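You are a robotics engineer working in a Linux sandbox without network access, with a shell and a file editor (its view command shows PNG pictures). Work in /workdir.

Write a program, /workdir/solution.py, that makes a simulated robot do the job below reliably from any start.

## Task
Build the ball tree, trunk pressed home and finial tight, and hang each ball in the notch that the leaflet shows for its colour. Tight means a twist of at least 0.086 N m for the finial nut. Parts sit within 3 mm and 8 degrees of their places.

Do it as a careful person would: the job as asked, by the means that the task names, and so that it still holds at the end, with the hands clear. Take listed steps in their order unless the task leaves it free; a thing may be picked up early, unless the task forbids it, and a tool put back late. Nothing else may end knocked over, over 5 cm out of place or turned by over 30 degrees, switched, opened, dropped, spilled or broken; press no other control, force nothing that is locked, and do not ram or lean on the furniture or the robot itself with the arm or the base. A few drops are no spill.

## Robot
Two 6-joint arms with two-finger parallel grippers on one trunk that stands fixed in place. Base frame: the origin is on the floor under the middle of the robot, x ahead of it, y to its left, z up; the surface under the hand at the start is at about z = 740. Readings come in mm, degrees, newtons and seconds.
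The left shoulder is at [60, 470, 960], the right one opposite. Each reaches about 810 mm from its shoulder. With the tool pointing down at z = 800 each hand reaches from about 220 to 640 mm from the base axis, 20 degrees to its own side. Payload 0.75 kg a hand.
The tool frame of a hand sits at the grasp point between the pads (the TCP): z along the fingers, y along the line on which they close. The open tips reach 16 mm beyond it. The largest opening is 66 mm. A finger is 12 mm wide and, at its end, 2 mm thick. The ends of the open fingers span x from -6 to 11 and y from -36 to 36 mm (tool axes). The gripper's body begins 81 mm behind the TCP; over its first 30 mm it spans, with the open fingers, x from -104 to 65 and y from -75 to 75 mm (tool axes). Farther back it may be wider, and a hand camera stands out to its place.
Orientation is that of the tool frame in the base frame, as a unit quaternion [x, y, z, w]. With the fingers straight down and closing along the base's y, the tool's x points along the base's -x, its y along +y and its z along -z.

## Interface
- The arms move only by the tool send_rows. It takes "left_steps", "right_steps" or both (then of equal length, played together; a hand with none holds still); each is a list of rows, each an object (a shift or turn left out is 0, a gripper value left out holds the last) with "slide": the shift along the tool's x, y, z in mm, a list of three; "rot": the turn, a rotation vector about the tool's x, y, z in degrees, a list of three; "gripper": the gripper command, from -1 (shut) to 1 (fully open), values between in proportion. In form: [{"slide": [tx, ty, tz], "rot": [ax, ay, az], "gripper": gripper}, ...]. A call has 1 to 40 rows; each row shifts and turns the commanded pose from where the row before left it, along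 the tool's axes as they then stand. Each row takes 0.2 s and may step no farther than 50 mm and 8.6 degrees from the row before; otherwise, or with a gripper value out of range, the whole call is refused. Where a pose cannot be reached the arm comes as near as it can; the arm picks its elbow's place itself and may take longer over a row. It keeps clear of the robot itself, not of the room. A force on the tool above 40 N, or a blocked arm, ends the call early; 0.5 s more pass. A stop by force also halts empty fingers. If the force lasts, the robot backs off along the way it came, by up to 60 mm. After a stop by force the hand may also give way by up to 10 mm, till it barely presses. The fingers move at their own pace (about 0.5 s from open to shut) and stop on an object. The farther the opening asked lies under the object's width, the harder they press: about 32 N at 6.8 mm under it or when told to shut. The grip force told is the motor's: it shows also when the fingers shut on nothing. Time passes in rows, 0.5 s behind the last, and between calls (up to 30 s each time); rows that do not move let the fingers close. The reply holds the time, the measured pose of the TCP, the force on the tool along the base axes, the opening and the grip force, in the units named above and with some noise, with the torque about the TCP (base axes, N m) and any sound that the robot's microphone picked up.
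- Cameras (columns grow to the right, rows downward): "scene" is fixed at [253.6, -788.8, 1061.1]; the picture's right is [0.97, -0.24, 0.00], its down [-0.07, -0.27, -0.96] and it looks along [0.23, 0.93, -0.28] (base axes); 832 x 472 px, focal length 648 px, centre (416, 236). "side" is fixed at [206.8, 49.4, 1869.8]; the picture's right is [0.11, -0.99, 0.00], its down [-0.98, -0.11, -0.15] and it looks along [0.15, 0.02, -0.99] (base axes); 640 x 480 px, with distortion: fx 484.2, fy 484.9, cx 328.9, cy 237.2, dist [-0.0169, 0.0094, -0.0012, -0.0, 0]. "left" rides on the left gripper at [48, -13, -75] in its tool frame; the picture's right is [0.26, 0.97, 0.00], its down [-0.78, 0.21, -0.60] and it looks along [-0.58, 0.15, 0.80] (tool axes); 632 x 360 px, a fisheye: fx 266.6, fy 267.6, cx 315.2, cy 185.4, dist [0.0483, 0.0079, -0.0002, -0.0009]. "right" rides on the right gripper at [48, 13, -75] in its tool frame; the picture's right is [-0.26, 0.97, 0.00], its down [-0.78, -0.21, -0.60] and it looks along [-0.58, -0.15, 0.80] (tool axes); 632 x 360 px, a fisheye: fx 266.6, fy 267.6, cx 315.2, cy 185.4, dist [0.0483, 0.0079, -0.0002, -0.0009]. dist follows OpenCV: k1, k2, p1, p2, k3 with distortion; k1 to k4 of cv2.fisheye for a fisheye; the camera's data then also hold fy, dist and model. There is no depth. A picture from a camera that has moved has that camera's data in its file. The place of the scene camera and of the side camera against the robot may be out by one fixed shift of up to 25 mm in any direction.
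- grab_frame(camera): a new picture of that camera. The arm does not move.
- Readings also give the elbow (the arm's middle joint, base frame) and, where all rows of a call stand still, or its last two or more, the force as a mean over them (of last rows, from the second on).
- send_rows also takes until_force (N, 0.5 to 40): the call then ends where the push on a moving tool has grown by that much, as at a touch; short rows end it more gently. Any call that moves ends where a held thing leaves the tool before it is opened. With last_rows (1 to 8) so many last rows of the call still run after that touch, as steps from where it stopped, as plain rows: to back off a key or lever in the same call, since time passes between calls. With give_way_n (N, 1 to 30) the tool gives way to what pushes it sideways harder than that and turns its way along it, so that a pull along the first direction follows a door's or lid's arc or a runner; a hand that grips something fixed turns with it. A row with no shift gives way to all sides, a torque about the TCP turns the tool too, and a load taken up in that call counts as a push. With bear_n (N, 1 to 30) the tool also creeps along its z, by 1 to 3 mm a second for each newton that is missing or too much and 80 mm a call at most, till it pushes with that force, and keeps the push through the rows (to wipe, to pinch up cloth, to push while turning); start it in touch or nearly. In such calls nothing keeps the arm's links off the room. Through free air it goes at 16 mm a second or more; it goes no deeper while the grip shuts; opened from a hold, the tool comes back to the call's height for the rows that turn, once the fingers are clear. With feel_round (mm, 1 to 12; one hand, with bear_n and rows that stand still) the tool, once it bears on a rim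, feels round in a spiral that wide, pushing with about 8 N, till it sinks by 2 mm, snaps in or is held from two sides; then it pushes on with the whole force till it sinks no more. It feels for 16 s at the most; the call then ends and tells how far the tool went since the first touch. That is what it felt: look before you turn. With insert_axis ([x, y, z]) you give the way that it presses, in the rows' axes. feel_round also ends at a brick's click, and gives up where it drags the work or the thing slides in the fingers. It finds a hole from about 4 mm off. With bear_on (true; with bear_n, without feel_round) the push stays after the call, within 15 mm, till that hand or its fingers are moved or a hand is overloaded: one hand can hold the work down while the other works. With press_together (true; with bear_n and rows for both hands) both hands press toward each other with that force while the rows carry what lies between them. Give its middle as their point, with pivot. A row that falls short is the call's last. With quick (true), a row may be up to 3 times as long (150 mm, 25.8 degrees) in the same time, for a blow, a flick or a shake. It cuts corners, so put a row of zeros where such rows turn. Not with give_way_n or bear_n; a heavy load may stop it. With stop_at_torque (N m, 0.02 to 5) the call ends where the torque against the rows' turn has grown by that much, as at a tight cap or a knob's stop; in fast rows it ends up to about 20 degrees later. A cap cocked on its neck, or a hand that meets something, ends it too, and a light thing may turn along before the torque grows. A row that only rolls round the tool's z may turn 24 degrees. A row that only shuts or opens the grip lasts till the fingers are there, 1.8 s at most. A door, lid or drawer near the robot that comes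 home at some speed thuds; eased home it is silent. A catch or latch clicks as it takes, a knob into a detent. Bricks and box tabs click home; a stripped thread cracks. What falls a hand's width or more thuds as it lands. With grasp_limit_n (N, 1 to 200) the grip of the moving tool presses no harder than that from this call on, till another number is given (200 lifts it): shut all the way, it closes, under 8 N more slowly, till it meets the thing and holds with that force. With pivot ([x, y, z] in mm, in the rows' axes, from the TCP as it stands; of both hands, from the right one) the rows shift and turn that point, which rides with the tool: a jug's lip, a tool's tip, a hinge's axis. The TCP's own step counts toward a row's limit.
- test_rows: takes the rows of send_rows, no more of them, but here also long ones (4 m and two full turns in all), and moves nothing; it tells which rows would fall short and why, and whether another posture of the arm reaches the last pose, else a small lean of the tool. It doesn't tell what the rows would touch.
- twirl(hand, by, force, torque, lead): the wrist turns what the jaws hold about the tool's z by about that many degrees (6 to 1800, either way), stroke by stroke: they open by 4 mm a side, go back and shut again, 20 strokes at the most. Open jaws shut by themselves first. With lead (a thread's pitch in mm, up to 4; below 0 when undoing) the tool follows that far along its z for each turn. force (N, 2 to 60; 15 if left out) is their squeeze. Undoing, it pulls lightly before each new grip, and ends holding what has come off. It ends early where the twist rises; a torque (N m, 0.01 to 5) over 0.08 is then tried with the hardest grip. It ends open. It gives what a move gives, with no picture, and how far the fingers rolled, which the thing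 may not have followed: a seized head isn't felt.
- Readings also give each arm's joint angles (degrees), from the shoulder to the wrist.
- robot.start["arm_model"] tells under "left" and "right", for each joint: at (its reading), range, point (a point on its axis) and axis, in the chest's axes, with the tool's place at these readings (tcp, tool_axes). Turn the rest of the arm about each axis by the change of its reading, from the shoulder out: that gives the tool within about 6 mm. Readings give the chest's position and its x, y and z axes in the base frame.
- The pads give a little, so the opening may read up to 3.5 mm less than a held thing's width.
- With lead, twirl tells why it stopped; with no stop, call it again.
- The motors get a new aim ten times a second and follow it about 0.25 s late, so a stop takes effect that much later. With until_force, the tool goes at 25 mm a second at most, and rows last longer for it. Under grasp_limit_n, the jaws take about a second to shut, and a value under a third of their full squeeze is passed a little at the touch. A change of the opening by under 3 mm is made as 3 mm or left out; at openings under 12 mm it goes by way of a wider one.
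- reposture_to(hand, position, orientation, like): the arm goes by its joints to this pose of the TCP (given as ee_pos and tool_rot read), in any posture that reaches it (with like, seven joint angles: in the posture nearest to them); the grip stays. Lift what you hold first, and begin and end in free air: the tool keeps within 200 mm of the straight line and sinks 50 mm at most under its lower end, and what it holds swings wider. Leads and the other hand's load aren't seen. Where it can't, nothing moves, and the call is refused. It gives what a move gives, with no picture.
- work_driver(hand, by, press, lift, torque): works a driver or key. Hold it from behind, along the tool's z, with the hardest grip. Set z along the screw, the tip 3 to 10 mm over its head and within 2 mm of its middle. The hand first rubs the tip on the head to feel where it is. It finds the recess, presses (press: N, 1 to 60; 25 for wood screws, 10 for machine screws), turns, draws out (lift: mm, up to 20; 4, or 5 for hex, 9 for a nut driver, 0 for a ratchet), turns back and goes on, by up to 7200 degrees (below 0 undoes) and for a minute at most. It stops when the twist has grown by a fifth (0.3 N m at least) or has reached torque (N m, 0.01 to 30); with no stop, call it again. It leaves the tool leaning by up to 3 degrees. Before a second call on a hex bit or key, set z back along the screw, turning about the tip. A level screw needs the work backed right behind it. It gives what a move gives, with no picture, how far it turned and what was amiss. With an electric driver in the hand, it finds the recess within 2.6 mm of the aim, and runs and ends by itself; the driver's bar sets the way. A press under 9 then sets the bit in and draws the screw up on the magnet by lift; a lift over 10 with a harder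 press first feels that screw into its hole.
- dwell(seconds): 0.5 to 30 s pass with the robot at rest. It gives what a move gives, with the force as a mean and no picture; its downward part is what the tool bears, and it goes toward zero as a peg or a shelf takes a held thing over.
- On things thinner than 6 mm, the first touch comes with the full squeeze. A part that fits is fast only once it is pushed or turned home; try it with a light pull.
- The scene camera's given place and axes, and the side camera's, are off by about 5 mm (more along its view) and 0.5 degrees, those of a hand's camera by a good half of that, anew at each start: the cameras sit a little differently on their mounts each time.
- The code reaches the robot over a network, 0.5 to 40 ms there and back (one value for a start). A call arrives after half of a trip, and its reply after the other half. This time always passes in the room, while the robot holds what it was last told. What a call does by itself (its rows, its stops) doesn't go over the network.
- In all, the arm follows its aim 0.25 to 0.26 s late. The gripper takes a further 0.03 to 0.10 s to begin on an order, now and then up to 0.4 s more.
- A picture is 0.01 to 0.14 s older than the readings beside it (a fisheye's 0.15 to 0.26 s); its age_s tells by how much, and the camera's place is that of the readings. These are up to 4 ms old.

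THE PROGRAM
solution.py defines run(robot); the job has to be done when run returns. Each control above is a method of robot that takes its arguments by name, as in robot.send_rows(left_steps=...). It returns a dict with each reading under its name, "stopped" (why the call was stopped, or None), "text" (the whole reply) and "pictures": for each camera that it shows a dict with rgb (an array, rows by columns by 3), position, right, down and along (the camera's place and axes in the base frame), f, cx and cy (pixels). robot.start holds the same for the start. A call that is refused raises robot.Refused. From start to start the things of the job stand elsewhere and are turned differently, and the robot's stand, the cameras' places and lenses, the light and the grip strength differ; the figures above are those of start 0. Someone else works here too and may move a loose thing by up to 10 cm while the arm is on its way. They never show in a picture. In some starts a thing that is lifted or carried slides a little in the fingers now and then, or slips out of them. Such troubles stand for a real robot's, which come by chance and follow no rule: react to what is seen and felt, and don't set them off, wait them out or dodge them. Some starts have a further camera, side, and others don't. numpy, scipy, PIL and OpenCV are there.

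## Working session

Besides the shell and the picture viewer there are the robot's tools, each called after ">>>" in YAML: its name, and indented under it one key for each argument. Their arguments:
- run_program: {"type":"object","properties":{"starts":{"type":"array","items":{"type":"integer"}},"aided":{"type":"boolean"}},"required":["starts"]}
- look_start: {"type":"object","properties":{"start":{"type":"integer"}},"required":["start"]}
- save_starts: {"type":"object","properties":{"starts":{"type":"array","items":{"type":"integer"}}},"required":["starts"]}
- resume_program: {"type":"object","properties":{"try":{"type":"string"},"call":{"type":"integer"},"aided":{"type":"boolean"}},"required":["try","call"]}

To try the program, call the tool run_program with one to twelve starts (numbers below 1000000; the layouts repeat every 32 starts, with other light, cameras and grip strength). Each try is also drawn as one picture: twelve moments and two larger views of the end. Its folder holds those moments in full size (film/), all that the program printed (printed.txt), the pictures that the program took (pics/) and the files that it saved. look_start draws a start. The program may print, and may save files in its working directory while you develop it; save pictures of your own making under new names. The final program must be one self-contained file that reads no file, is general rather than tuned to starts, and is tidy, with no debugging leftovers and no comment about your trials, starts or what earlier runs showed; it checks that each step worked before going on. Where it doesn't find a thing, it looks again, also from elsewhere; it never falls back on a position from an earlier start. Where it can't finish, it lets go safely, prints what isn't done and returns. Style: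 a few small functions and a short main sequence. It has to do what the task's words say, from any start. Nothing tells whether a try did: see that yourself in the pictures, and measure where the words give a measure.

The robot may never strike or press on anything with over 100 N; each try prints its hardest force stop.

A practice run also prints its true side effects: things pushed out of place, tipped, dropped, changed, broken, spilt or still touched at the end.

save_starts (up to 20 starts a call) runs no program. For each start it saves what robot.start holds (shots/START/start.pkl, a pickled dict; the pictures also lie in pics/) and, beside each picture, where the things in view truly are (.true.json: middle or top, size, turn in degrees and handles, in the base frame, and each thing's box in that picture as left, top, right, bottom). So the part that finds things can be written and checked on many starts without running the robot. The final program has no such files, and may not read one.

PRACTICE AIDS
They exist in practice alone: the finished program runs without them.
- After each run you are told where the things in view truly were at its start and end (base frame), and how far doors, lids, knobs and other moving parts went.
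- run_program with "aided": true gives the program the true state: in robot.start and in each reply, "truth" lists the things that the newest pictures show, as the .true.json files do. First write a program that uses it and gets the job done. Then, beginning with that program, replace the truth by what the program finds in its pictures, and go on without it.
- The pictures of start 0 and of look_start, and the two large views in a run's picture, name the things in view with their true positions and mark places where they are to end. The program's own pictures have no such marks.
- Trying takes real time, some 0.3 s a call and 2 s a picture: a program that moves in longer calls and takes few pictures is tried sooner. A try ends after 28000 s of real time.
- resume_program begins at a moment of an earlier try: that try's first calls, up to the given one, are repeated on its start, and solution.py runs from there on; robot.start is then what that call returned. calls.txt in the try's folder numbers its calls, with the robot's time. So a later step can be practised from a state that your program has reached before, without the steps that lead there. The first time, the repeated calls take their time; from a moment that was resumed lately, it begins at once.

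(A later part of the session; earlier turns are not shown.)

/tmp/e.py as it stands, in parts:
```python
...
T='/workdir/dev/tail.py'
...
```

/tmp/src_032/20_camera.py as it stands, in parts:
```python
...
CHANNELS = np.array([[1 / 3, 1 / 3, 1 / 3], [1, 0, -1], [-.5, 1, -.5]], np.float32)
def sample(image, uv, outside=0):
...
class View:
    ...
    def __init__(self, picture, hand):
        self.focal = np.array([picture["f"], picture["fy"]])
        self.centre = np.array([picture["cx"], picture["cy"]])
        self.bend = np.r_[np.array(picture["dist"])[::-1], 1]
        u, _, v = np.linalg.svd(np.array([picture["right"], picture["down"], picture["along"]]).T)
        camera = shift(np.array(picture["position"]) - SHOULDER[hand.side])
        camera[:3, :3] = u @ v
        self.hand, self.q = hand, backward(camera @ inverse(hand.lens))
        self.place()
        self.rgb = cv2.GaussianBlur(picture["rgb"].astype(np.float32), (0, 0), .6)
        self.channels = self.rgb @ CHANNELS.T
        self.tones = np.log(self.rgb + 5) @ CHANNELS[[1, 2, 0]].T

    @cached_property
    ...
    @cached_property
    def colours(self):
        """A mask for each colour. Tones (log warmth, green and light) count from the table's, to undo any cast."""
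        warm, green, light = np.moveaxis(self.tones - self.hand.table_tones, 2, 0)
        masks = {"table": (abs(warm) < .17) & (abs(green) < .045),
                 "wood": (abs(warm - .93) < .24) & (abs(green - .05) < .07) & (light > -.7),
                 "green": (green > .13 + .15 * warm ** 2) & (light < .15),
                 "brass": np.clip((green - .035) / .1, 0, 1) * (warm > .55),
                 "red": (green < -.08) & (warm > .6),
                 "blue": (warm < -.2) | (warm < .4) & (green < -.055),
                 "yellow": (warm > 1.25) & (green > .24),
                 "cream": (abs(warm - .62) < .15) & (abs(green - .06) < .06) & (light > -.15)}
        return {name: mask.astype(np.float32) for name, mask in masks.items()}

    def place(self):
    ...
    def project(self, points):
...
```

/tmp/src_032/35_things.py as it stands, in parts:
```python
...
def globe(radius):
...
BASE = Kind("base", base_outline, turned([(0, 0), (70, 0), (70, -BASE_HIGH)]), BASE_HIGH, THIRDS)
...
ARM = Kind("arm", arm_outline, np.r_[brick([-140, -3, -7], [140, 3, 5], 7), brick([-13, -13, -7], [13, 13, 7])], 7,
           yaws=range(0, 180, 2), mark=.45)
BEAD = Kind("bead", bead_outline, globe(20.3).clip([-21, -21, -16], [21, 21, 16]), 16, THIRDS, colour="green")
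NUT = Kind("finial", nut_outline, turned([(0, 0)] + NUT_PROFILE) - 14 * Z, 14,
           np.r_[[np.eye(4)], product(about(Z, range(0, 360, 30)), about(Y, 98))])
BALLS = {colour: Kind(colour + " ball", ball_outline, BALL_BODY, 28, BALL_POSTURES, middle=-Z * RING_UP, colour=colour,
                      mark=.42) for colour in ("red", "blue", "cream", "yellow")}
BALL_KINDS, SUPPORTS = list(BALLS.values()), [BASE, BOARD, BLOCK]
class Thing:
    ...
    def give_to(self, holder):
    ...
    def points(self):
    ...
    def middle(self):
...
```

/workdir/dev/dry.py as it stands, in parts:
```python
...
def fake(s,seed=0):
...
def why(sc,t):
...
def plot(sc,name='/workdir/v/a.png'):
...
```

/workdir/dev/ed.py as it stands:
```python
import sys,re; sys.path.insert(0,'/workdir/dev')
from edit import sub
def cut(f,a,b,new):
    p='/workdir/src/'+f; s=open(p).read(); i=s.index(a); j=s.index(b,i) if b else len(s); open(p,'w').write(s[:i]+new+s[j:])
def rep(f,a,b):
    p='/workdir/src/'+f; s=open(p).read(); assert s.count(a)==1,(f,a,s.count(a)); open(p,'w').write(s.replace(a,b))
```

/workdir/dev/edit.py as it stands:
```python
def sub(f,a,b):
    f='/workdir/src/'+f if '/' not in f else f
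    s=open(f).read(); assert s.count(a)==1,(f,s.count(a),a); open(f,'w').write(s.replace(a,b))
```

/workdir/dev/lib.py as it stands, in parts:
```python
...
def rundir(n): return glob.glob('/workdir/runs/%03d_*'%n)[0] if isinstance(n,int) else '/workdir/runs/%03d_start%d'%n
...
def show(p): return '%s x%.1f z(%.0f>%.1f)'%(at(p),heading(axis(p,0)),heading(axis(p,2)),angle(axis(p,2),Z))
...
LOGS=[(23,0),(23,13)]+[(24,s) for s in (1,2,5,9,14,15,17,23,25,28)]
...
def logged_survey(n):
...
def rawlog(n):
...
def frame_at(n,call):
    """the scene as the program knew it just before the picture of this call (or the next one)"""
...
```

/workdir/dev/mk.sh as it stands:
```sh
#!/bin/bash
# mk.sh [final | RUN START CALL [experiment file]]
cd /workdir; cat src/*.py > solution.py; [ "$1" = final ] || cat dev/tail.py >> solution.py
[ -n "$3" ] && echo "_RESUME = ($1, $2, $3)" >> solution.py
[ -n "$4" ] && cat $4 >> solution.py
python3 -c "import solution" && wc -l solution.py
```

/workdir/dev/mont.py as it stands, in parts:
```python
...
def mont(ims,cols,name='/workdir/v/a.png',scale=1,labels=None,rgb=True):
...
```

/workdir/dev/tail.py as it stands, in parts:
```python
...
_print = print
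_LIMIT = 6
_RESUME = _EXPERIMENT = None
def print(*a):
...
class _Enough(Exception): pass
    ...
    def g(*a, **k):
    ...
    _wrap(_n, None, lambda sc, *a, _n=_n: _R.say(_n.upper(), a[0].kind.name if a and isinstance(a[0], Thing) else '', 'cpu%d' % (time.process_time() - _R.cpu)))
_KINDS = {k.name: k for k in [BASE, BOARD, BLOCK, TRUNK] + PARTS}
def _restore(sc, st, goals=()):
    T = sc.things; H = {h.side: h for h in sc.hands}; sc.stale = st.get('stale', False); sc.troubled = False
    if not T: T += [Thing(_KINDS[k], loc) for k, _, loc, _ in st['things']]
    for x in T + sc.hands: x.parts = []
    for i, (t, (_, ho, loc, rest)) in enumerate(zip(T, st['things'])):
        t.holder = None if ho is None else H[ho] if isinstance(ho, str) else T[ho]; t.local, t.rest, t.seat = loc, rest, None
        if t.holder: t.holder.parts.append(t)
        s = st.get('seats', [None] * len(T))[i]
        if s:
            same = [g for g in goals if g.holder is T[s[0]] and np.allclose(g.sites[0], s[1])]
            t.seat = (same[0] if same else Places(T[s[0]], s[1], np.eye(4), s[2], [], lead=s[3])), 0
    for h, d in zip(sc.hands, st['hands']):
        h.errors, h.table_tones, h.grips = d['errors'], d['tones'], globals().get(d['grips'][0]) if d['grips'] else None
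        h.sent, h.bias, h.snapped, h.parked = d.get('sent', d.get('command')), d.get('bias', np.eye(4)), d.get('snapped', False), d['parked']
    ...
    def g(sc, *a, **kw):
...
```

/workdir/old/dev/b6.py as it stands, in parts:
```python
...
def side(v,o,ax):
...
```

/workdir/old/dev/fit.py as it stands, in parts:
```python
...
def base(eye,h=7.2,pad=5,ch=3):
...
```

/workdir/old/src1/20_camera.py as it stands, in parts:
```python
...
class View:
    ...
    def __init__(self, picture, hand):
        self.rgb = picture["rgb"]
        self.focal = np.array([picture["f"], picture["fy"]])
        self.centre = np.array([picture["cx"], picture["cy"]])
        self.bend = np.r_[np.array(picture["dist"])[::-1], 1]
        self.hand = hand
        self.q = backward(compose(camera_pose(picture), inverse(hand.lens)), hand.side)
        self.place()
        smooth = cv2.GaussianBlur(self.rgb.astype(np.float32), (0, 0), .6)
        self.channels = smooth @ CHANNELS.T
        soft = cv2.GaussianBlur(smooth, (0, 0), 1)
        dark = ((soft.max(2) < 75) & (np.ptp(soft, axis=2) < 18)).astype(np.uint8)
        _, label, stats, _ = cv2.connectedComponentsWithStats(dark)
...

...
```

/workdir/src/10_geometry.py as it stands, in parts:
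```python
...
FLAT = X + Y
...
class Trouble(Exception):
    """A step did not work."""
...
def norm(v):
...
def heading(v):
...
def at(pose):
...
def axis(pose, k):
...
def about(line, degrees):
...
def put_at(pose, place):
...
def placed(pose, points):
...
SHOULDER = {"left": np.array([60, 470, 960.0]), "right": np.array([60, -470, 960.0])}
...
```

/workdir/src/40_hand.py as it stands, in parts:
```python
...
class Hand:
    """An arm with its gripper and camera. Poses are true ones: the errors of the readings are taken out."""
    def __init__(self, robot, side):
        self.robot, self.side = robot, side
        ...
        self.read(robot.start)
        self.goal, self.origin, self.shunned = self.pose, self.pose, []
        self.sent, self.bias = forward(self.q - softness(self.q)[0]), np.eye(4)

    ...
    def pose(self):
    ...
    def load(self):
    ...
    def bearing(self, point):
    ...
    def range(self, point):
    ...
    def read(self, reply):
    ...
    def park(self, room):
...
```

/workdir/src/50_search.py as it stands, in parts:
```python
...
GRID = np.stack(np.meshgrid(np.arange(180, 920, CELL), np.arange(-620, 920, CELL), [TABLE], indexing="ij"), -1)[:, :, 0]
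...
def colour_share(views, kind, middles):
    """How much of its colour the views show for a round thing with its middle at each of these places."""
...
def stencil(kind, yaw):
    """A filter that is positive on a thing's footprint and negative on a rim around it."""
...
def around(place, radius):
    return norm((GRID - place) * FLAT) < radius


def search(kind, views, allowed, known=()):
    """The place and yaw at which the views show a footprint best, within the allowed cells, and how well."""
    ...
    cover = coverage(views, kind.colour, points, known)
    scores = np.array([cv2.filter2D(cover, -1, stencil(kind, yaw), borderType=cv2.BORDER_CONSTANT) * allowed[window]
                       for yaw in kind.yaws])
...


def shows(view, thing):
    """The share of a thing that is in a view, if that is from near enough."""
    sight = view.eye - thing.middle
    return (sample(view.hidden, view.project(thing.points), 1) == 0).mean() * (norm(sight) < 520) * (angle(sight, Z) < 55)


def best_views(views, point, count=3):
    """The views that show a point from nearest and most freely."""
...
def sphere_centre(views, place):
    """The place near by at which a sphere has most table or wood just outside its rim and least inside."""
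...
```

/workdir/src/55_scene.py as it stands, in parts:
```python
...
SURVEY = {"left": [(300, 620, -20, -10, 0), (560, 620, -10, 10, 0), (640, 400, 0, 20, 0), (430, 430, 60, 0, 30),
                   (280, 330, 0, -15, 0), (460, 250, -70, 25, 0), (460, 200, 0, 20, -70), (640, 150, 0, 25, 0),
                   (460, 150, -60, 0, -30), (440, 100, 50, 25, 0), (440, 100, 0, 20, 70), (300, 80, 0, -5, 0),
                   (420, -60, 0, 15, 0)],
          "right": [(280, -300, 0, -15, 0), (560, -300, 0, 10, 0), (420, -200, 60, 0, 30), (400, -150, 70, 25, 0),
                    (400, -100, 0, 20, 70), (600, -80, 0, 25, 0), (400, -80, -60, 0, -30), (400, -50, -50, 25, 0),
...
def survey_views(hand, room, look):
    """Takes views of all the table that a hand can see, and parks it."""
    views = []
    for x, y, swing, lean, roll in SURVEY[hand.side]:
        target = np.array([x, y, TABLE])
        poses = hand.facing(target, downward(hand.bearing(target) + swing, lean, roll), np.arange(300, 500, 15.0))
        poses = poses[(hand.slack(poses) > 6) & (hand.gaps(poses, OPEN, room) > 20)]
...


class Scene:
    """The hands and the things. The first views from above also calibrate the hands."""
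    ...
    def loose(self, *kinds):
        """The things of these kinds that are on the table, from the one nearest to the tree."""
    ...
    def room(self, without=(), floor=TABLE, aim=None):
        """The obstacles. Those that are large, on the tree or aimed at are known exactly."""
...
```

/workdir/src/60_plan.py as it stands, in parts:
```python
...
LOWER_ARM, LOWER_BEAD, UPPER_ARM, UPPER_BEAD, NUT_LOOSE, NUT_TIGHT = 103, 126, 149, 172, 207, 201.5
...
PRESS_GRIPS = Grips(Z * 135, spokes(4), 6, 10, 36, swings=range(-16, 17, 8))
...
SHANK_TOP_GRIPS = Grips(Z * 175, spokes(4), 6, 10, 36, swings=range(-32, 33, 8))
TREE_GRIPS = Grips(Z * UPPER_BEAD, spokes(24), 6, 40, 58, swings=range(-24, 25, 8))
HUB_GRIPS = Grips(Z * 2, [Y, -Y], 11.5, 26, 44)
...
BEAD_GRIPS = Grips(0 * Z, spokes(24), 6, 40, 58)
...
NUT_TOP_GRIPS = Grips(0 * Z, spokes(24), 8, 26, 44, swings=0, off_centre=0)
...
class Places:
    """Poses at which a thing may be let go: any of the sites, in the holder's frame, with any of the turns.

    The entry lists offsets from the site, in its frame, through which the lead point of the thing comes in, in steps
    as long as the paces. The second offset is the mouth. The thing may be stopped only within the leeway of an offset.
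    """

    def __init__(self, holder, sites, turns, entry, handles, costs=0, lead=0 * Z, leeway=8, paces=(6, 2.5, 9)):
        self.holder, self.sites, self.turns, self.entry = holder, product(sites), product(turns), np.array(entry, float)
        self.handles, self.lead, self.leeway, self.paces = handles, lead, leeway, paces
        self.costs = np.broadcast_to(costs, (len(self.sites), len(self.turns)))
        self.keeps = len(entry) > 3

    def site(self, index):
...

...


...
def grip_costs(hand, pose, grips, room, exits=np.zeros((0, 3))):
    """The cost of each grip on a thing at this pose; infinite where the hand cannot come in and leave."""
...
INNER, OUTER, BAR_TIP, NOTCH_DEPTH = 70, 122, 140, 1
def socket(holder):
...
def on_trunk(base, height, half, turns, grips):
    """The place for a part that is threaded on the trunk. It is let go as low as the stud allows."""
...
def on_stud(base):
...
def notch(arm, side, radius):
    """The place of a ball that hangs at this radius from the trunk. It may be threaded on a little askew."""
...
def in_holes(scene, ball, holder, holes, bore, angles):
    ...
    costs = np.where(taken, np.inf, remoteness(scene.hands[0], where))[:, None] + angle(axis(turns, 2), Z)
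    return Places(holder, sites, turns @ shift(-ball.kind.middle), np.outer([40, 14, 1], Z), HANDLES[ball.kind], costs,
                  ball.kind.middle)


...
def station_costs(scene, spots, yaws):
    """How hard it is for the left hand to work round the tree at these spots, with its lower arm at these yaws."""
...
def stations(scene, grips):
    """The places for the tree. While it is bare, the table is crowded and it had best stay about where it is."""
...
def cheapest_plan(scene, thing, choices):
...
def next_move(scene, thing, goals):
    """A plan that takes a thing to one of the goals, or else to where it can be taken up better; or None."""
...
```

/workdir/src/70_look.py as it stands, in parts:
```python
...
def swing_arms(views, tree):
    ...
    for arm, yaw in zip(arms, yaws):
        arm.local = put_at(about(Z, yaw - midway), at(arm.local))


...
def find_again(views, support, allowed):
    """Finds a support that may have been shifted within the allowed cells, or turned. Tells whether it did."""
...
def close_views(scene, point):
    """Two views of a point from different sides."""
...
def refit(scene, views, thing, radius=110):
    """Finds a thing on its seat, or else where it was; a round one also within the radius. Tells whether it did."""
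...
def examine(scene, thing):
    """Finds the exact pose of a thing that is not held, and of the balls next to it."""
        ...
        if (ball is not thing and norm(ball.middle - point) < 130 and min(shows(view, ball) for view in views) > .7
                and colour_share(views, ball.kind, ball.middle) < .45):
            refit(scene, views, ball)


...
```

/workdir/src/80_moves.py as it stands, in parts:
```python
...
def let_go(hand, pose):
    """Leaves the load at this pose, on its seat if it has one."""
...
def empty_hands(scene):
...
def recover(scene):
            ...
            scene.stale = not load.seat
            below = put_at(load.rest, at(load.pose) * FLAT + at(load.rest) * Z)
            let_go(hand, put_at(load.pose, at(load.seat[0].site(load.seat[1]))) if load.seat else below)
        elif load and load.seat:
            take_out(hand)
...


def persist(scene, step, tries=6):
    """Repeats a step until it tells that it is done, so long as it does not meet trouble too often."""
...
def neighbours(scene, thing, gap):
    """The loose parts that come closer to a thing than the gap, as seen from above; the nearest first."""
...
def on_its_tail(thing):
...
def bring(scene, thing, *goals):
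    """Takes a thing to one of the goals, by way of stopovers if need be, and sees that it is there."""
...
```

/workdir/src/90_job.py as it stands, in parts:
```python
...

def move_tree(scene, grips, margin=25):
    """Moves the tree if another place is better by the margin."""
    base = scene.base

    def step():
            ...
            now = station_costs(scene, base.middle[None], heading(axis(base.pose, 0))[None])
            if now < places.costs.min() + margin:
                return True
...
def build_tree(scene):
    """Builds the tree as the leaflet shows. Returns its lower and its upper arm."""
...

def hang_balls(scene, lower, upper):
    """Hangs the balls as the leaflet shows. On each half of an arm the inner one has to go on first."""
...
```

```bash
cd /workdir; cat > /tmp/e2.py <<'E'
import sys; sys.path.insert(0,'/workdir/dev')
from ed import *
rep('60_plan.py','''leeway=8, paces=(6, 2.5, 9)):''','''leeway=8, paces=(6, 2.5, 9), keeps=True):''')
rep('60_plan.py','''        self.keeps = len(entry) > 3
''','')
rep('60_plan.py','self.handles, self.lead, self.leeway, self.paces = handles, lead, leeway, paces','self.handles, self.lead, self.leeway, self.paces, self.keeps = handles, lead, leeway, paces, keeps and holder')
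rep('60_plan.py','''stopped only within the leeway of an offset.
''','''stopped only within the leeway of an offset.
    If the holder keeps the thing, the place is its seat.
''')
rep('60_plan.py','''HANDLES[ball.kind], costs,
                  ball.kind.middle)''','''HANDLES[ball.kind], costs,
                  ball.kind.middle, keeps=False)''')
rep('80_moves.py','''            below = put_at(load.rest, at(load.pose) * FLAT + at(load.rest) * Z)
            let_go(hand, put_at(load.pose, at(load.seat[0].site(load.seat[1]))) if load.seat else below)
''','''            place = at(load.seat[0].site(load.seat[1])) if load.seat else at(load.pose) * FLAT + at(load.rest) * Z
            let_go(hand, put_at(load.pose, place))
''')
rep('70_look.py','''        arm.local = put_at(about(Z, yaw - midway), at(arm.local))
''','''        square = 90 * round((yaw - midway) / 90)
        arm.local = put_at(about(Z, np.clip(yaw - midway, square - 5, square + 5)), at(arm.local))
''')
rep('50_search.py','''    return norm((GRID - place) * FLAT) < radius
''','''    distances = norm((GRID - place) * FLAT)
    return distances < distances.min() + radius
''')
rep('55_scene.py','''    views = []
    for x, y, swing, lean, roll in SURVEY[hand.side]:''','''    views, twist = [], next(hand.twists)
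    for x, y, swing, lean, roll in SURVEY[hand.side]:''')
rep('55_scene.py','hand.bearing(target) + swing, lean','hand.bearing(target) + swing + twist, lean')
rep('55_scene.py','"""Takes views of all the table that a hand can see, and parks it."""','"""Takes views of all the table that a hand can see, from other sides than last time, and parks it."""')
rep('40_hand.py','''        self.goal, self.origin, self.shunned = self.pose, self.pose, []
''','''        self.goal, self.origin, self.shunned, self.twists = self.pose, self.pose, [], itertools.cycle((0, 20, -20))
''')
cut('90_job.py','def hang_balls',None,'''def open_notches(scene, halves):
    """The innermost empty notch on each half of an arm, with the kind of ball that belongs there."""
    taken = [thing.seat[0] for thing in scene.things if thing.seat]
    empty = [[(kind, place) for kind, place in half if place not in taken] for half in halves]
    return [half[0] for half in empty if half]


def look_over(scene):
    """Looks over the finished tree, and examines any ball that does not show."""
    views = close_views(scene, placed(scene.base.pose, Z * LOWER_BEAD))
    for ball in scene.base.family:
        if ball.kind in BALL_KINDS and colour_share(views, ball.kind, ball.middle) < .25:
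            examine(scene, ball)
    return True


def hang_balls(scene, lower, upper):
    """Hangs the balls as the leaflet shows. One that gives too much trouble is tried again after the others."""
    halves = [[(BALLS[inner], notch(arm, side, INNER)), (BALLS[outer], notch(arm, side, OUTER))]
              for arm, inner, outer in ((lower, "red", "cream"), (upper, "blue", "yellow")) for side in (0, 180)]
    failures = collections.Counter()
    while free := open_notches(scene, halves):
        ball = min(scene.loose(*dict(free)), key=lambda ball: (failures[ball], BALL_KINDS.index(ball.kind)))
        if failures[ball] > 1:
            raise Trouble("the %s could not be hung" % ball.kind.name)
        try:
            bring(scene, ball, *[place for kind, place in free if kind is ball.kind])
        except Trouble:
            failures[ball] += 1
            persist(scene, lambda: empty_hands(scene))
            move_tree(scene, TREE_GRIPS)
        if not open_notches(scene, halves):
            persist(scene, lambda: look_over(scene))


def stand_down(scene):
    """Lets go of all things and takes the hands out of the way."""
    scene.stale = False
    with contextlib.suppress(Trouble):
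        persist(scene, lambda: empty_hands(scene), 2)
    for hand in scene.hands:
        with contextlib.suppress(Trouble):
            if hand.load:
                let_go(hand, hand.load.pose)
            hand.park(scene.room())


def survey(robot):
    """Finds all things on the table, if need be from other sides."""
    hands = [Hand(robot, side) for side in SHOULDER]
    for _ in range(3):
        try:
            return Scene(hands)
        except Trouble as trouble:
            print("Trouble: %s." % trouble)


def run(robot):
    scene = survey(robot)
    if not scene:
        return print("Nothing is done: not all parts were found.")
    try:
        hang_balls(scene, *build_tree(scene))
        print("The tree is built and all balls hang.")
    except Trouble as trouble:
        rest = [thing.kind.name for thing in scene.things if thing.kind not in SUPPORTS and thing.root is not scene.base]
        print("Not done: %s. Not on the tree: %s." % (trouble, ", ".join(rest) or "nothing"))
    stand_down(scene)
''')
rep('90_job.py','def move_tree(scene, grips, margin=25):\n    """Moves the tree if another place is better by the margin."""','def move_tree(scene, grips):\n    """Moves the tree if there is a much better place for it."""')
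rep('90_job.py','places.costs.min() + margin','places.costs.min() + 25')
rep('../dev/tail.py',"same = [g for g in goals if g.holder is T[s[0]] and np.allclose(g.sites[0], s[1])]","same = [g for g in list(goals) + _places[::-1] if g.holder is T[s[0]] and np.allclose(g.sites[0], s[1])]")
rep('../dev/tail.py',"_KINDS = {","""_places = []
_places_init = Places.__init__
def _pi(self, *a, **k):
    _places_init(self, *a, **k)
    if self.keeps: _places.append(self)
Places.__init__ = _pi
_KINDS = {""")
E
python3 /tmp/e2.py && dev/mk.sh; python3 --version; cat > dev/reex.py <<'E'
"""re-runs the perception of logged examines"""
import sys; sys.path.insert(0,'/workdir/dev')
from lib import *
def pair(n,c):
    sc,v2=frame_at(n,c); L=[l for l in rawlog(n)[1:] if l[0]!='note']
    c1=max(i for i in range(1,c) if L[i-1][0]=='grab_frame'); _,v1=frame_at(n,c1); return sc,[v1,v2]
def err(t,T):
    c=placed(t.pose,Z*{'base':-14,'trunk':90,'finial':3.5}.get(t.kind.name,-27 if t.kind in BALL_KINDS else 0))
    u=min([u for u in T if {'arm':'notched','trunk':'tree trunk'}.get(t.kind.name,t.kind.name) in u['name']],key=lambda u:norm(u['centre']-c)); return u,u['centre']-c
if __name__=='__main__':
  for s in eval(sys.argv[2]):
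    n=(int(sys.argv[1]),s); lines=open(rundir(n)+'/out.txt').read().split('\n')
    for k,l in enumerate(lines):
        if 'locate' in l and ' ball' in l and ('examined' in lines[k+1] or 'Trouble' in lines[k+1]):
            c=int(l.split()[0][1:]); name=' '.join(l.split()[3:5]); sc,V=pair(n,c); pos=np.array(l.split('[')[2].split(']')[0].split(),float)
            t=min([t for t in sc.things if t.kind.name==name and not t.holder],key=lambda t:norm(at(t.pose)-pos)); t0=time.time(); ok=refit(sc,V,t); u,e=err(t,V[1].truth)
            print(s,c,name[:4],ok,'share%.2f'%colour_share(V,t.kind,t.middle),e.round(),'tilt %d/%d'%(t.tilt,u['tilt']),'z%d'%t.middle[2],'old d%.0f'%norm(at(t.pose)-pos),'%.1fs'%(time.time()-t0))
E
python3 dev/reex.py 32 "(9,18)"
```

```text
2150 solution.py
Python 3.13.15
9 825 red  True share0.73 [-2.  5. -3.] tilt 1/0 z771 old d0 0.3s
9 870 red  True share0.61 [-1. -0.  1.] tilt 0/0 z768 old d0 0.2s
9 930 red  True share0.77 [ 0.  3. -0.] tilt 91/92 z761 old d0 0.2s
9 987 red  True share0.73 [ 0.  4. -2.] tilt 90/90 z762 old d0 0.2s
9 1035 red  True share0.71 [ 0.  2. -0.] tilt 13/14 z777 old d0 0.2s
9 1095 blue True share0.63 [-1.  2. -2.] tilt 0/0 z771 old d0 0.2s
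9 1161 blue True share0.90 [ 4. -1.  6.] tilt 93/77 z759 old d93 0.2s
9 1181 blue True share0.92 [1. 2. 1.] tilt 81/80 z759 old d0 0.3s
9 1264 blue True share0.90 [1. 2. 1.] tilt 81/80 z760 old d0 0.2s
9 1347 blue True share0.90 [1. 3. 1.] tilt 80/80 z759 old d7 0.2s
9 1430 blue True share0.89 [2. 1. 3.] tilt 88/80 z759 old d1 0.2s
9 1514 blue True share0.90 [0. 3. 1.] tilt 81/80 z759 old d0 0.2s
18 1108 red  True share0.67 [ 5.  2. -2.] tilt 0/0 z770 old d0 0.2s
18 1184 red  True share0.64 [ 4.  2. -3.] tilt 0/0 z772 old d1 0.2s
18 1238 red  True share0.59 [ 5. -3. -1.] tilt 6/4 z779 old d0 0.2s
18 1298 blue True share0.62 [ 3. -3. -1.] tilt 0/0 z770 old d0 0.2s
18 1440 blue True share0.60 [ 4. -1. -1.] tilt 0/0 z770 old d0 0.2s
18 1498 blue True share0.60 [ 1. -2.  0.] tilt 0/0 z768 old d0 0.2s
18 1644 crea True share0.39 [ 5.  3. -3.] tilt 20/20 z780 old d1 0.2s
18 1725 crea True share0.41 [ 5.  3. -3.] tilt 20/20 z780 old d0 0.3s
18 1806 crea True share0.41 [ 5.  3. -3.] tilt 20/20 z781 old d0 0.2s
18 1887 crea True share0.41 [ 6.  3. -3.] tilt 20/20 z780 old d0 0.2s
18 1943 crea True share0.47 [6. 2. 0.] tilt 0/0 z768 old d0 0.2s
18 1996 yell True share0.84 [ 3. -3. -1.] tilt 0/0 z769 old d0 0.2s
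18 2048 yell True share0.73 [ 4. -0. -1.] tilt 0/0 z770 old d0 0.2s
```

```bash
cd /workdir; cat > /tmp/sh.py <<'E'
import sys; sys.path.insert(0,'/workdir/dev')
from lib import *
ims=[]
for n in LOGS:
    V,S,T=logged_survey(n); o=[]
    for col in BALLS:
        sh=[]; fp=[]
        for t in T:
            if t.kind is BALLS[col] and t.tilt<45:
                vs=best_views(S,t.middle,2); p=search(t.kind,vs,around(t.middle,25))[0]; c=sphere_centre(vs,p); sh.append(colour_share(vs,t.kind,c))
                if col=='cream':
                    v=vs[-1]; u=v.project(c).round().astype(int); sl=(slice(max(u[1]-22,0),u[1]+22),slice(max(u[0]-22,0),u[0]+22))
                    if len(sh)==1: ims.append(cv2.resize(np.concatenate([v.pic['rgb'][sl],np.repeat(255*v.colours['cream'][sl][...,None],3,2).astype(np.uint8)],1),(264,132),interpolation=cv2.INTER_NEAREST))
            elif t.kind is not BALLS[col]:
                vs=best_views(S,t.middle,2); fp.append(colour_share(vs,BALLS[col],t.middle))
        o.append('%s %s fp%.2f'%(col[:3],' '.join('%.2f'%x for x in sh),max(fp)))
    print(n[1],' | '.join(o))
mont(ims,4)
E
python3 /tmp/sh.py
```

```text
0 red 0.67 fp0.00 | blu 0.62 0.66 fp0.00 | cre  fp0.13 | yel 0.78 0.72 fp0.08
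13 red 0.61 fp0.00 | blu 0.73 0.59 fp0.04 | cre 0.72 fp0.15 | yel 0.63 0.88 fp0.10
1 red 0.36 0.73 fp0.00 | blu 0.55 0.68 fp0.00 | cre 0.71 0.43 fp0.18 | yel  fp0.15
2 red 0.70 0.50 fp0.01 | blu 0.70 fp0.00 | cre 0.60 0.54 fp0.07 | yel 0.70 0.95 fp0.14
5 red 0.54 0.64 fp0.00 | blu 0.57 fp0.00 | cre 0.63 0.50 fp0.12 | yel 0.66 fp0.13
9 red 0.74 fp0.02 | blu 0.61 0.65 fp0.00 | cre 0.63 0.46 fp0.10 | yel 0.77 0.79 fp0.13
14 red 0.66 0.76 fp0.01 | blu 0.56 0.68 fp0.00 | cre 0.67 fp0.26 | yel 0.75 fp0.10
15 red 0.61 0.46 fp0.02 | blu 0.55 0.60 fp0.00 | cre 0.46 fp0.21 | yel 0.83 0.67 fp0.10
17 red 0.51 0.51 fp0.02 | blu 0.56 0.72 fp0.01 | cre 0.57 fp0.22 | yel 0.76 0.68 fp0.08
23 red 0.57 0.55 fp0.02 | blu  fp0.00 | cre 0.75 fp0.16 | yel 0.72 0.78 fp0.09
25 red 0.75 0.61 fp0.00 | blu 0.52 0.58 fp0.00 | cre 0.67 fp0.13 | yel 0.70 0.59 fp0.11
28 red 0.50 0.67 fp0.01 | blu 0.54 0.64 fp0.00 | cre 0.62 0.70 fp0.16 | yel 0.68 0.76 fp0.14
```

View /workdir/v/a.png

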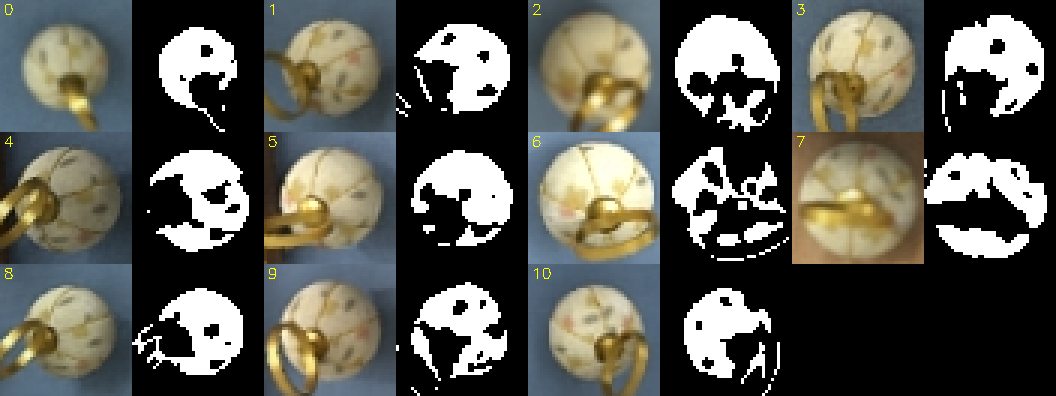

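```bash
cd /workdir; cat > /tmp/sh2.py <<'E'
import sys; sys.path.insert(0,'/workdir/dev')
from reex import *
for n,c in (((32,18),1644),((32,18),1943),((32,18),1934),((32,27),1200)):
    try: sc,V=pair(n,c)
    except Exception as e: print(e); continue
    for t in sc.things:
        if t.kind is BALLS['cream'] and min(shows(v,t) for v in V)>.7:
            for v in V:
                x=sample(v.tones-v.hand.table_tones,v.project(t.middle+globe(13))); m=sample(v.colours['cream'],v.project(t.middle+globe(13)))<.5
                print(n,c,'miss%.2f'%m.mean(),'warm',np.percentile(x[m,0],[10,30,50,70,90]).round(2).tolist(),'green',np.percentile(x[m,1],[10,50,90]).round(2).tolist(),'light',np.percentile(x[m,2],[10,50,90]).round(2).tolist())
# bare base and tree fits
for run,s in ((32,4),(32,9),(32,18),(32,27),(31,0),(31,21)):
    n=(run,s); lines=open(rundir(n)+'/out.txt').read().split('\n'); o=[]
    for k,l in enumerate(lines):
        if 'examined base' in l or ('found base' in l and k%3==0):
            c=int(l.split()[0][1:]); sc,V=pair(n,c); ok=find_again(V,sc.base,around(sc.base.middle,130)); T=V[1].truth+V[0].truth; e=[]
            for a in [sc.base]+[a for a in sc.base.parts if a.kind is ARM]:
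                U=[t for t in T if ('notched' if a.kind is ARM else 'tree base') in t['name'] and (a.kind is BASE or abs(t['centre'][2]-at(a.pose)[2])<10)]
                e.append('%+.0f'%((heading(axis(a.pose,0))-U[0]['yaw']+45)%90-45) if U else '-')
            o.append(''.join(e)+('' if ok else '!'))
    print(n,' '.join(o))
E
python3 /tmp/sh2.py 2>&1 | sed 's/000000[0-9]*//g;s/99999[0-9]*//g'
```

```text
(32, 18) 1644 miss0.54 warm [0.33, 0.38, 0.42, 0.65, 1.18] green [0.05, 0.08, 0.25] light [-0.17, 0.57, 0.62]
(32, 18) 1644 miss0.65 warm [0.4, 0.7, 0.86, 1.05, 1.34] green [0.06, 0.16, 0.3] light [-0.27, 0.1, 0.59]
(32, 18) 1943 miss0.65 warm [0.42, 0.43, 0.46, 0.65, 1.26] green [0.04, 0.05, 0.28] light [-0.29, 0.48, 0.56]
(32, 18) 1943 miss0.38 warm [0.45, 0.47, 0.74, 1.02, 1.39] green [0.05, 0.13, 0.28] light [-0.52, 0.04, 0.49]
(32, 18) 1934 miss0.16 warm [0.78, 0.82, 0.9, 0.97, 1.27] green [0.07, 0.16, 0.27] light [-0.28, 0.19, 0.3]
(32, 18) 1934 miss0.21 warm [0.76, 0.85, 0.88, 1.13, 1.34] green [0.08, 0.16, 0.3] light [-0.44, 0.2, 0.31]
(32, 27) 1200 miss0.76 warm [-0.0, 0.01, 0.78, 1.15, 1.36] green [-0.01, 0.13, 0.3] light [-0.42, -0.01, 0.22]
(32, 27) 1200 miss0.81 warm [0.35, 0.52, 0.84, 1.15, 1.53] green [0.01, 0.14, 0.37] light [-1.04, -0.66, -0.21]
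(32, 4) -0 -1 -1 -2 +1-0 +1-0 -1+0-0 -1+0-0 -1+0-0 +1+0-0 +1+0-0 +1+0+0 +1+0+0
(32, 9) -0 -1 -2 -2 -2-1-1 -2-1-0 -2-1-0 -2-1-0 -2-0-1 -3-1-1 -4-2-1
(32, 18) -1 -3 -3 -2 -3-0 -3-0 -0-1-0 -0-1-0 -0-1-0 -3-1+0 -3-1-0 -3-1+0 -3-1-1 -3-0+0 -3-0+0 -5-1-1 -2+5-1 -5-1-1 -5-1-1
(32, 27) -0 -2 -2 -2 -2+0-0 -2-0-0 -2-0-0 -2-1+0 -2-0+0 -3-2-0 -2-0+0
(31, 0) +1 -1-0+0 -2+1+0
(31, 21) +0
```

```bash
cd /workdir; python3 - <<'E'
import sys; sys.path.insert(0,'/workdir/dev')
from ed import *
rep('20_camera.py','''"cream": (abs(warm - .62) < .15) & (abs''','''"cream": (warm > np.where(light > .4, .33, .47)) & (warm < .77) & (abs''')
rep('70_look.py','ball.middle) < .45):','ball.middle) < .4):')
E
cat > dev/dry2.py <<'E'
import sys; sys.path.insert(0,'/workdir/dev')
from dry import *
PL=[]; BAD=[]
def apply(t,p,log,G=()):
    pick=t.pose@p.grip; t.give_to(None); t.pose=p.places.site(p.site)@p.turn
    if t.kind in BALL_KINDS and p.places.keeps: t.pose=p.places.site(p.site)
    kind='' if p.places in G else 'H' if p.places.holder else 'T' if t.tilt<45 else 'L'
    log.append('%s%d>%d%s'%(p.hand.side[0],lean(pick),lean(t.pose@p.grip),kind))
    if p.places.keeps: t.give_to(p.places.holder); t.seat=p.places,p.site
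    else: t.seat=None
def aside(sc,others,log):
    for o in others:
        o.rest=o.pose; p=next_move(sc,o,[])
        if p: log.append('['+o.kind.name[:3]); apply(o,p,log); log[-2:]=[log[-2]+log[-1]+']']; return True
def do(sc,t,goal,log):
    for k in range(6):
        G=goal()
        if t.kind is not BASE and not t.holder and not on_its_tail(t) and aside(sc,filter(on_its_tail,neighbours(sc,t,4)),log): continue
        t.rest=t.pose; p=next_move(sc,t,G) if t.kind is not BASE else cheapest_plan(sc,t,G)
        if not p:
            log.append('N')
            if t.kind is not BASE and aside(sc,neighbours(sc,t,150),log): continue
            log.append('NOPLAN'); BAD.append(1); t.kind is BASE or why(sc,t); PL.append(plot(sc,None)); return None
        apply(t,p,log,G)
        if p.places in G: return p
    log.append('CYCLE'); BAD.append(1); PL.append(plot(sc,None))
def job(s,seed=0):
    sc=fake(s,seed); out=[]; L=sc.hands[0]; t0=time.time(); BAD.clear(); sc.trunk.seat=socket(sc.block),0
    def step(name,t,goal):
        log=[]; p=do(sc,t,goal,log)
        if len(log)>1 or not p or 'V' in sys.argv: out.append(name+':'+','.join(log))
        return p
    def cost(): return station_costs(sc,sc.base.middle[None],np.array([heading(axis(sc.base.pose,0))]))[0,0]
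    of=lambda k:sorted([t for t in sc.things if t.kind is k],key=lambda t:norm(t.middle-sc.base.middle))
    def mv(g):
        c=cost(); best=stations(sc,g).costs.min()
        if c>best+25: step('mv',sc.base,lambda:[stations(sc,g)])
    step('tr',sc.trunk,lambda:[socket(sc.base)]); mv(PRESS_GRIPS)
    A,B=of(ARM),of(BEAD)
    step('a',A[0],lambda:[on_trunk(sc.base,LOWER_ARM,7,about(Z,[0,180]),HUB_GRIPS)])
    step('b',B[0],lambda:[on_trunk(sc.base,LOWER_BEAD,16,about(Z,range(0,360,90)),BEAD_GRIPS)])
    step('a',A[1],lambda:[on_trunk(sc.base,UPPER_ARM,7,about(Z,[90,270]),HUB_GRIPS)])
    mv(SHANK_TOP_GRIPS)
    step('b',B[1],lambda:[on_trunk(sc.base,UPPER_BEAD,16,about(Z,range(0,360,90)),BEAD_GRIPS)])
    step('n',of(NUT)[0],lambda:[on_stud(sc.base)])
    if not np.isfinite(grip_costs(L,of(NUT)[0].pose,NUT_TOP_GRIPS,sc.room(aim=of(NUT)[0]))).any(): out.append('NOTIGHT')
    mv(TREE_GRIPS)
    out.append('@%d,%d c%d'%(*sc.base.middle[:2],cost()))
    for col,arm,r in () if BAD or 'T' in sys.argv else (('red',A[0],70),('blue',A[1],70),('cream',A[0],122),('yellow',A[1],122)):
        free=[notch(arm,side,r) for side in (0,180)]
        for t in of(BALLS[col]):
            p=step(col[0].upper()+('_' if t.tilt>45 else ''),t,lambda:free)
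            if p: free.remove(p.places)
    print(s,'BAD' if BAD else '',' '.join(out),'%.0fs'%(time.time()-t0),flush=True)
if __name__=='__main__':
    for s in eval(sys.argv[1]): job(s,int(os.environ.get('SEED',0)))
    if PL: mont(PL[:6],2,scale=.6,rgb=False)
E
(OMP_NUM_THREADS=1 python3 dev/dry2.py "range(0,32,2)" > /tmp/d0.txt 2>&1 &  OMP_NUM_THREADS=1 timeout 570 python3 dev/dry2.py "range(1,32,2)" > /tmp/d1.txt 2>&1; wait); cat /tmp/d0.txt /tmp/d1.txt | cut -c1-260
```

```text
0  n:l0>0L,l45>36T,l0>15T,l0>0 @465,400 c0 R:r15>15T,l14>14 R_:r42>55T,l15>15 C_:l27>27L,l47>50H,l5>0 C_:r61>48H,l13>0 Y:r37>37T,l0>0 22s
2  n:N,[redl0>0H],l30>30L,l45>36T,l8>7T,l0>0 @405,370 c25 R:r0>0H,l14>14 B_:[blul7>7H],l2>2L,l41>55H,l16>16 C:r0>0H,l0>0 C:r7>7H,l0>0 39s
4  n:l30>51T,l15>0 @435,370 c0 B:r7>7H,l7>7 C_:r35>35L,r38>46H,l1>15 11s
6  n:l30>51T,l4>15T,l0>0 @480,385 c14 R:r29>29H,l21>21 C:r0>0H,l0>0 Y:r0>0H,l7>7 17s
8  n:l30>51T,l4>15T,l0>0 @450,400 c0 B:r26>26H,l0>0 10s
10  n:l30>51T,l8>7T,l0>0 @465,505 c0 R_:l2>2L,l57>47H,l10>15 13s
12  a:l8>8T,l0>0 n:l37>44T,l4>15T,l0>0 @510,445 c17 R:r0>0H,l21>21 C:r0>0H,l0>0 Y_:r43>43L,r51>46H,l16>16 19s
14  n:l37>44T,l7>15T,l0>0 @405,310 c0 C_:r51>46H,l14>21 Y_:r49>48H,l14>21 9s
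16  n:l37>44T,l7>15T,l0>0 @480,445 c3 B:r15>15H,l7>7 Y_:r45>41H,l7>16 10s
18  n:l15>15L,l45>36T,l15>0 @525,445 c24 R:r30>30H,l21>21 7s
20  n:l30>51T,l0>15T,l0>0 @420,385 c8 B:r15>15H,l7>7 8s
22  a:l8>8T,l0>0 n:l23>23L,l45>36T,l8>7T,l0>0 @435,370 c0 R:r0>0H,l14>14 Y:r0>0H,l0>0 15s
24  n:l0>0L,l45>36T,l8>7T,l0>0 @405,310 c0 R:r46>46T,l15>15 B_:r41>55H,l39>26 10s
26  n:l0>0L,l37>44T,l15>0 @465,385 c4 B_:r33>54H,l17>30 C:r0>0H,l0>0 12s
28  n:l30>51T,l0>15T,l0>0 @420,310 c1 B:r15>15T,l0>0 B:r0>0H,l16>16 14s
30  n:l30>51T,l0>15T,l0>0 @510,415 c20 R:r36>36H,l26>26 B:r0>0H,l21>21 C:r15>15H,l0>0 14s
1  n:l0>0L,l45>36T,l4>15T,l0>0 @480,430 c1 R:r22>22H,l16>16 Y_:r39>38H,l7>0 Y_:r49>46H,l13>0 17s
3  n:l0>0L,l45>36T,l0>15T,l0>0 @450,280 c12 B:r7>7T,l0>0 B:r7>7T,l15>15 C:r15>15T,l0>0 Y:r0>0T,l7>7 23s
5  n:l37>44T,l15>0 @480,475 c8 B_:r32>32L,r42>53H,l13>0 C:r0>0H,l0>0 Y_:r38>46H,l1>15 19s
7  n:l0>0L,l45>36T,l8>7T,l0>0 @525,415 c24 R:r22>22T,l21>21 C:r16>16T,l7>7 Y:r0>0T,l21>21 18s
9  n:l30>51T,l0>15T,l0>0 @420,265 c0 R_:[crer1>0T],r39>38H,l33>41 B:r16>16T,l0>0 14s
11  n:l37>44T,l15>0 @450,505 c0 C:r0>0H,l0>0 9s
13  n:l0>0L,l45>36T,l7>15T,l0>0 @405,340 c6 R_:N,[blur21>21H],r34>34L,r42>53H,l6>7 R:r0>0H,l16>16 C_:r2>2L,r51>46H,l13>0 22s
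15  n:l10>10L,l45>36T,l4>15T,l0>0 @480,430 c17 B:r0>0H,l0>0 C_:r38>55H,l14>21 12s
17  n:l38>38L,l37>44T,l4>15T,l0>0 @480,505 c3 R:r0>0T,l16>16 C_:r5>5L,r52>39H,l31>40H,l28>33 Y:r0>0T,l7>7 21s
19  n:l23>23L,l37>44T,l15>0 @405,385 c28 R:r0>0T,l14>14 B:r0>0T,l7>7 C:r21>21T,l0>0 Y:r0>0T,l0>0 23s
21  n:l7>7L,l45>36T,l4>15T,l0>0 @420,265 c0 B:r0>0T,l0>0 Y:r0>0T,l0>0 16s
23  n:l0>0L,l37>44T,l4>15T,l0>0 @435,310 c2 R:r0>0T,l14>14 B_:r45>38H,l22>30H,l7>7 B_:r29>29L,l45>47H,l33>36 C_:r2>2L,r42>53H,l16>26 27s
25  n:l0>0L,l52>37T,l7>0 @495,325 c19 R:r0>0T,l21>21 C_:l20>20L,l55>50H,l5>7 Y:r0>0T,l0>0 Y:r0>0T,l15>15 21s
27  n:l0>0L,l37>44T,l15>0 @510,385 c21 B:r0>0H,l21>21 Y_:r29>29L,l57>47H,l10>15 15s
29  n:l0>0L,l37>44T,l15>0 @450,370 c0 R:r30>30H,l15>15 B:r0>0H,l0>0 C:r0>0H,l0>0 C:r0>0H,l0>0 24s
31  n:l0>0L,l37>44T,l14>30T,l0>0 @435,475 c1 B:r36>36T,l7>7 C:r16>16T,l0>0 C:r0>0H,l16>16 17s
```

```bash
cd /workdir; sed -i 's/^_LIMIT = 6/_LIMIT = 8/' dev/tail.py; dev/mk.sh; python3 -m pyflakes solution.py 2>/dev/null | head
```

```text
2150 solution.py
```

>>> run_program:
  starts: [0,1,2,3,5,7,12,13,17,23,25,31]
  aided: true

```text
start 0: the simulator could not run this start; take another

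start 1: the simulator could not run this start; take another

start 2: the simulator could not run this start; take another

start 3: the simulator could not run this start; take another

start 5: the simulator could not run this start; take another

start 7: the simulator could not run this start; take another

start 12: the simulator could not run this start; take another

start 13: the simulator could not run this start; take another

start 17: the simulator could not run this start; take another

start 23: the simulator could not run this start; take another

start 25: the simulator could not run this start; take another

start 31: the simulator could not run this start; take another
```

```bash
cd /workdir; ls -d runs/033* 2>/dev/null; for d in runs/033*; do echo $d $(ls $d | tr '\n' ' '); tail -n 2 $d/out.txt 2>/dev/null | cut -c1-150; done; df -h /workdir /tmp | cat; free -m; du -sh runs; du -sh runs/032_start4/*
```

```text
runs/033_start0
runs/033_start1
runs/033_start12
runs/033_start13
runs/033_start17
runs/033_start2
runs/033_start23
runs/033_start25
runs/033_start3
runs/033_start31
runs/033_start5
runs/033_start7
runs/033_start0 log.pk out.txt pics printed.txt solution.py
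runs/033_start1 log.pk out.txt pics printed.txt solution.py
runs/033_start12 log.pk out.txt pics printed.txt solution.py
runs/033_start13 log.pk out.txt pics printed.txt solution.py
runs/033_start17 log.pk out.txt pics printed.txt solution.py
runs/033_start2 log.pk out.txt pics printed.txt solution.py
runs/033_start23 log.pk out.txt pics printed.txt solution.py
runs/033_start25 log.pk out.txt pics printed.txt solution.py
runs/033_start3 log.pk out.txt pics printed.txt solution.py
runs/033_start31 log.pk out.txt pics printed.txt solution.py
runs/033_start5 log.pk out.txt pics printed.txt solution.py
runs/033_start7 log.pk out.txt pics printed.txt solution.py
Filesystem      Size  Used Avail Use% Mounted on
/dev/vda        252G  4.7G   77G   6% /
/dev/vda        252G  4.7G   77G   6% /
               total        used        free      shared  buff/cache   available
Mem:            3984         377        3547          13         286        3606
Swap:              0           0           0
3.1G	runs
48K	runs/032_start4/calls.txt
2.1M	runs/032_start4/film
1.2M	runs/032_start4/film.png
110M	runs/032_start4/log.pk
44K	runs/032_start4/out.txt
100M	runs/032_start4/pics
4.0K	runs/032_start4/printed.txt
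96K	runs/032_start4/solution.py
```

```bash
cd /workdir; dmesg 2>/dev/null | grep -i "killed process" | tail -3 | cut -c1-150; rm -rf runs/033_*/pics runs/0[012]*/pics runs/03[012]*/pics; grep -n "\.rgb\|\.tones\|colours\[" src/*.py | cut -c1-170; python3 - <<'E'
import sys; sys.path.insert(0,'/workdir/dev')
from ed import *
rep('20_camera.py','''        self.rgb = cv2.GaussianBlur(picture["rgb"].astype(np.float32), (0, 0), .6)
        self.channels = self.rgb @ CHANNELS.T
        self.tones = np.log(self.rgb + 5) @ CHANNELS[[1, 2, 0]].T
''','''        self.rgb = picture["rgb"]
        self.channels = self.smoothed() @ CHANNELS.T

    def smoothed(self):
        return cv2.GaussianBlur(self.rgb.astype(np.float32), (0, 0), .6)

    @property
    def tones(self):
        """The log warmth, green and light of each pixel."""
        return np.log(self.smoothed() + 5) @ CHANNELS[[1, 2, 0]].T
''')
rep('20_camera.py','''    def colours(self):
        """A mask for each colour. Tones (log warmth, green and light) count from the table's, to undo any cast."""''','''    def masks(self):
        """A mask for each colour. Tones count from the table's, to undo any cast."""''')
rep('20_camera.py','''        return {name: mask.astype(np.float32) for name, mask in masks.items()}
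''','''        return {name: (255 * mask).astype(np.uint8) for name, mask in masks.items()}

    def colour(self, name):
        return self.masks[name] / np.float32(255)
''')
import re
p='/workdir/src/50_search.py'; s=open(p).read(); s=re.sub(r'view\.colours\[([^\]]+)\]',r'view.colour(\1)',s); open(p,'w').write(s)
E
python3 /tmp/mem.py; cat src/45_calibrate.py
```

```text
src/20_camera.py:27:        self.rgb = cv2.GaussianBlur(picture["rgb"].astype(np.float32), (0, 0), .6)
src/20_camera.py:28:        self.channels = self.rgb @ CHANNELS.T
src/20_camera.py:29:        self.tones = np.log(self.rgb + 5) @ CHANNELS[[1, 2, 0]].T
src/20_camera.py:34:        warm, green, light = np.moveaxis(cv2.GaussianBlur(self.tones, (0, 0), 1) - self.hand.table_tones, 2, 0)
src/20_camera.py:42:        warm, green, light = np.moveaxis(self.tones - self.hand.table_tones, 2, 0)
src/50_search.py:11:    tones = np.concatenate([sample(view.tones, view.project(points)) for view in views])
src/50_search.py:28:        total, weight = total + seen * sample(view.colours[colour], uv), weight + seen
src/50_search.py:88:        ground = cv2.GaussianBlur(view.colours["table"] + view.colours["wood"], (0, 0), 1.2)
src/50_search.py:100:        brass, table = (cv2.GaussianBlur(view.colours[name], (0, 0), .8) for name in ("brass", "table"))
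import (102, 101)
scene (396, 270) 38.38350200653076
nut (396, 271)
ball (396, 292)


# ---------------------------------------------------------------- the errors of the readings

ERROR_SPREAD = np.r_[1, 1, 1, 3, 3, 3, [3] * 3, [3] * 3, [.3] * 3]


def fingertip_sighting(view):
    view = copy.copy(view)
    view.hidden = 0 * view.hidden
    return view, None, Fit([view], fingertips_outline, view.tool, [3, 3, 3, .3, .3, .3], (16, 12, 8, 5, 3, 2, 2))


def calibrate(sightings):
    """Adjusts the hands' errors and the things' places until all sightings (view, thing, fit) agree."""
    views = list(dict.fromkeys(view for view, _, _ in sightings))
    hands = list(dict.fromkeys(view.hand for view in views))
    guesses = {thing: thing.pose for _, thing, _ in sightings if thing}
    sightings = sightings + [fingertip_sighting(next(v for v in views if v.hand is hand)) for hand in hands]
    edges = [[part[fit.good > .5][::2] for part in fit.edges] for _, _, fit in sightings]

    def misses(values):
        errors, moves = np.split(values, [15 * len(hands)])
        for hand, part in zip(hands, errors.reshape(-1, 15)):
            hand.errors = part * ERROR_SPREAD
        for thing, (x, y, z, yaw) in zip(guesses, moves.reshape(-1, 4)):
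            level = thing.kind.level + z * (8 if thing.kind in BALL_KINDS else .2)
            middle = placed(guesses[thing], thing.kind.middle) * FLAT + [30 * x, 30 * y, TABLE + level]
            thing.pose = thing.kind.posed(middle, about(Z, 10 * yaw) @ put_at(guesses[thing], 0 * Z))
        for view in views + [view for view, thing, _ in sightings if not thing]:
            view.place()
        return [((view.project(placed(thing.pose if thing else view.tool, points)) - found) * normal).sum(1)
                / np.sqrt(len(points) + 1) for (view, thing, _), (points, normal, found) in zip(sightings, edges)]

    start = np.concatenate([hand.errors / ERROR_SPREAD for hand in hands] + [np.zeros(4 * len(guesses))])
    misses(least_squares(lambda v: np.r_[5 * np.concatenate(misses(v)), v], start, loss="soft_l1", max_nfev=12).x)
```

```bash
cd /workdir; python3 - <<'E'
import sys; sys.path.insert(0,'/workdir/dev')
from ed import *
cut('50_search.py','    scores = np.array([cv2.filter2D','\n\ndef shows','''    peaks = [cv2.minMaxLoc(cv2.filter2D(cover, -1, stencil(kind, yaw), borderType=cv2.BORDER_CONSTANT),
                           allowed[window].astype(np.uint8))[1::2] + (yaw,) for yaw in kind.yaws]
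    likeness, (column, row), yaw = max(peaks)
    return points[row, column], yaw, likeness
''')
E
python3 /tmp/mem.py; dev/mk.sh
```

```text
import (102, 101)
scene (304, 277) 33.31213021278381
nut (304, 278)
ball (374, 277)
2160 solution.py
```

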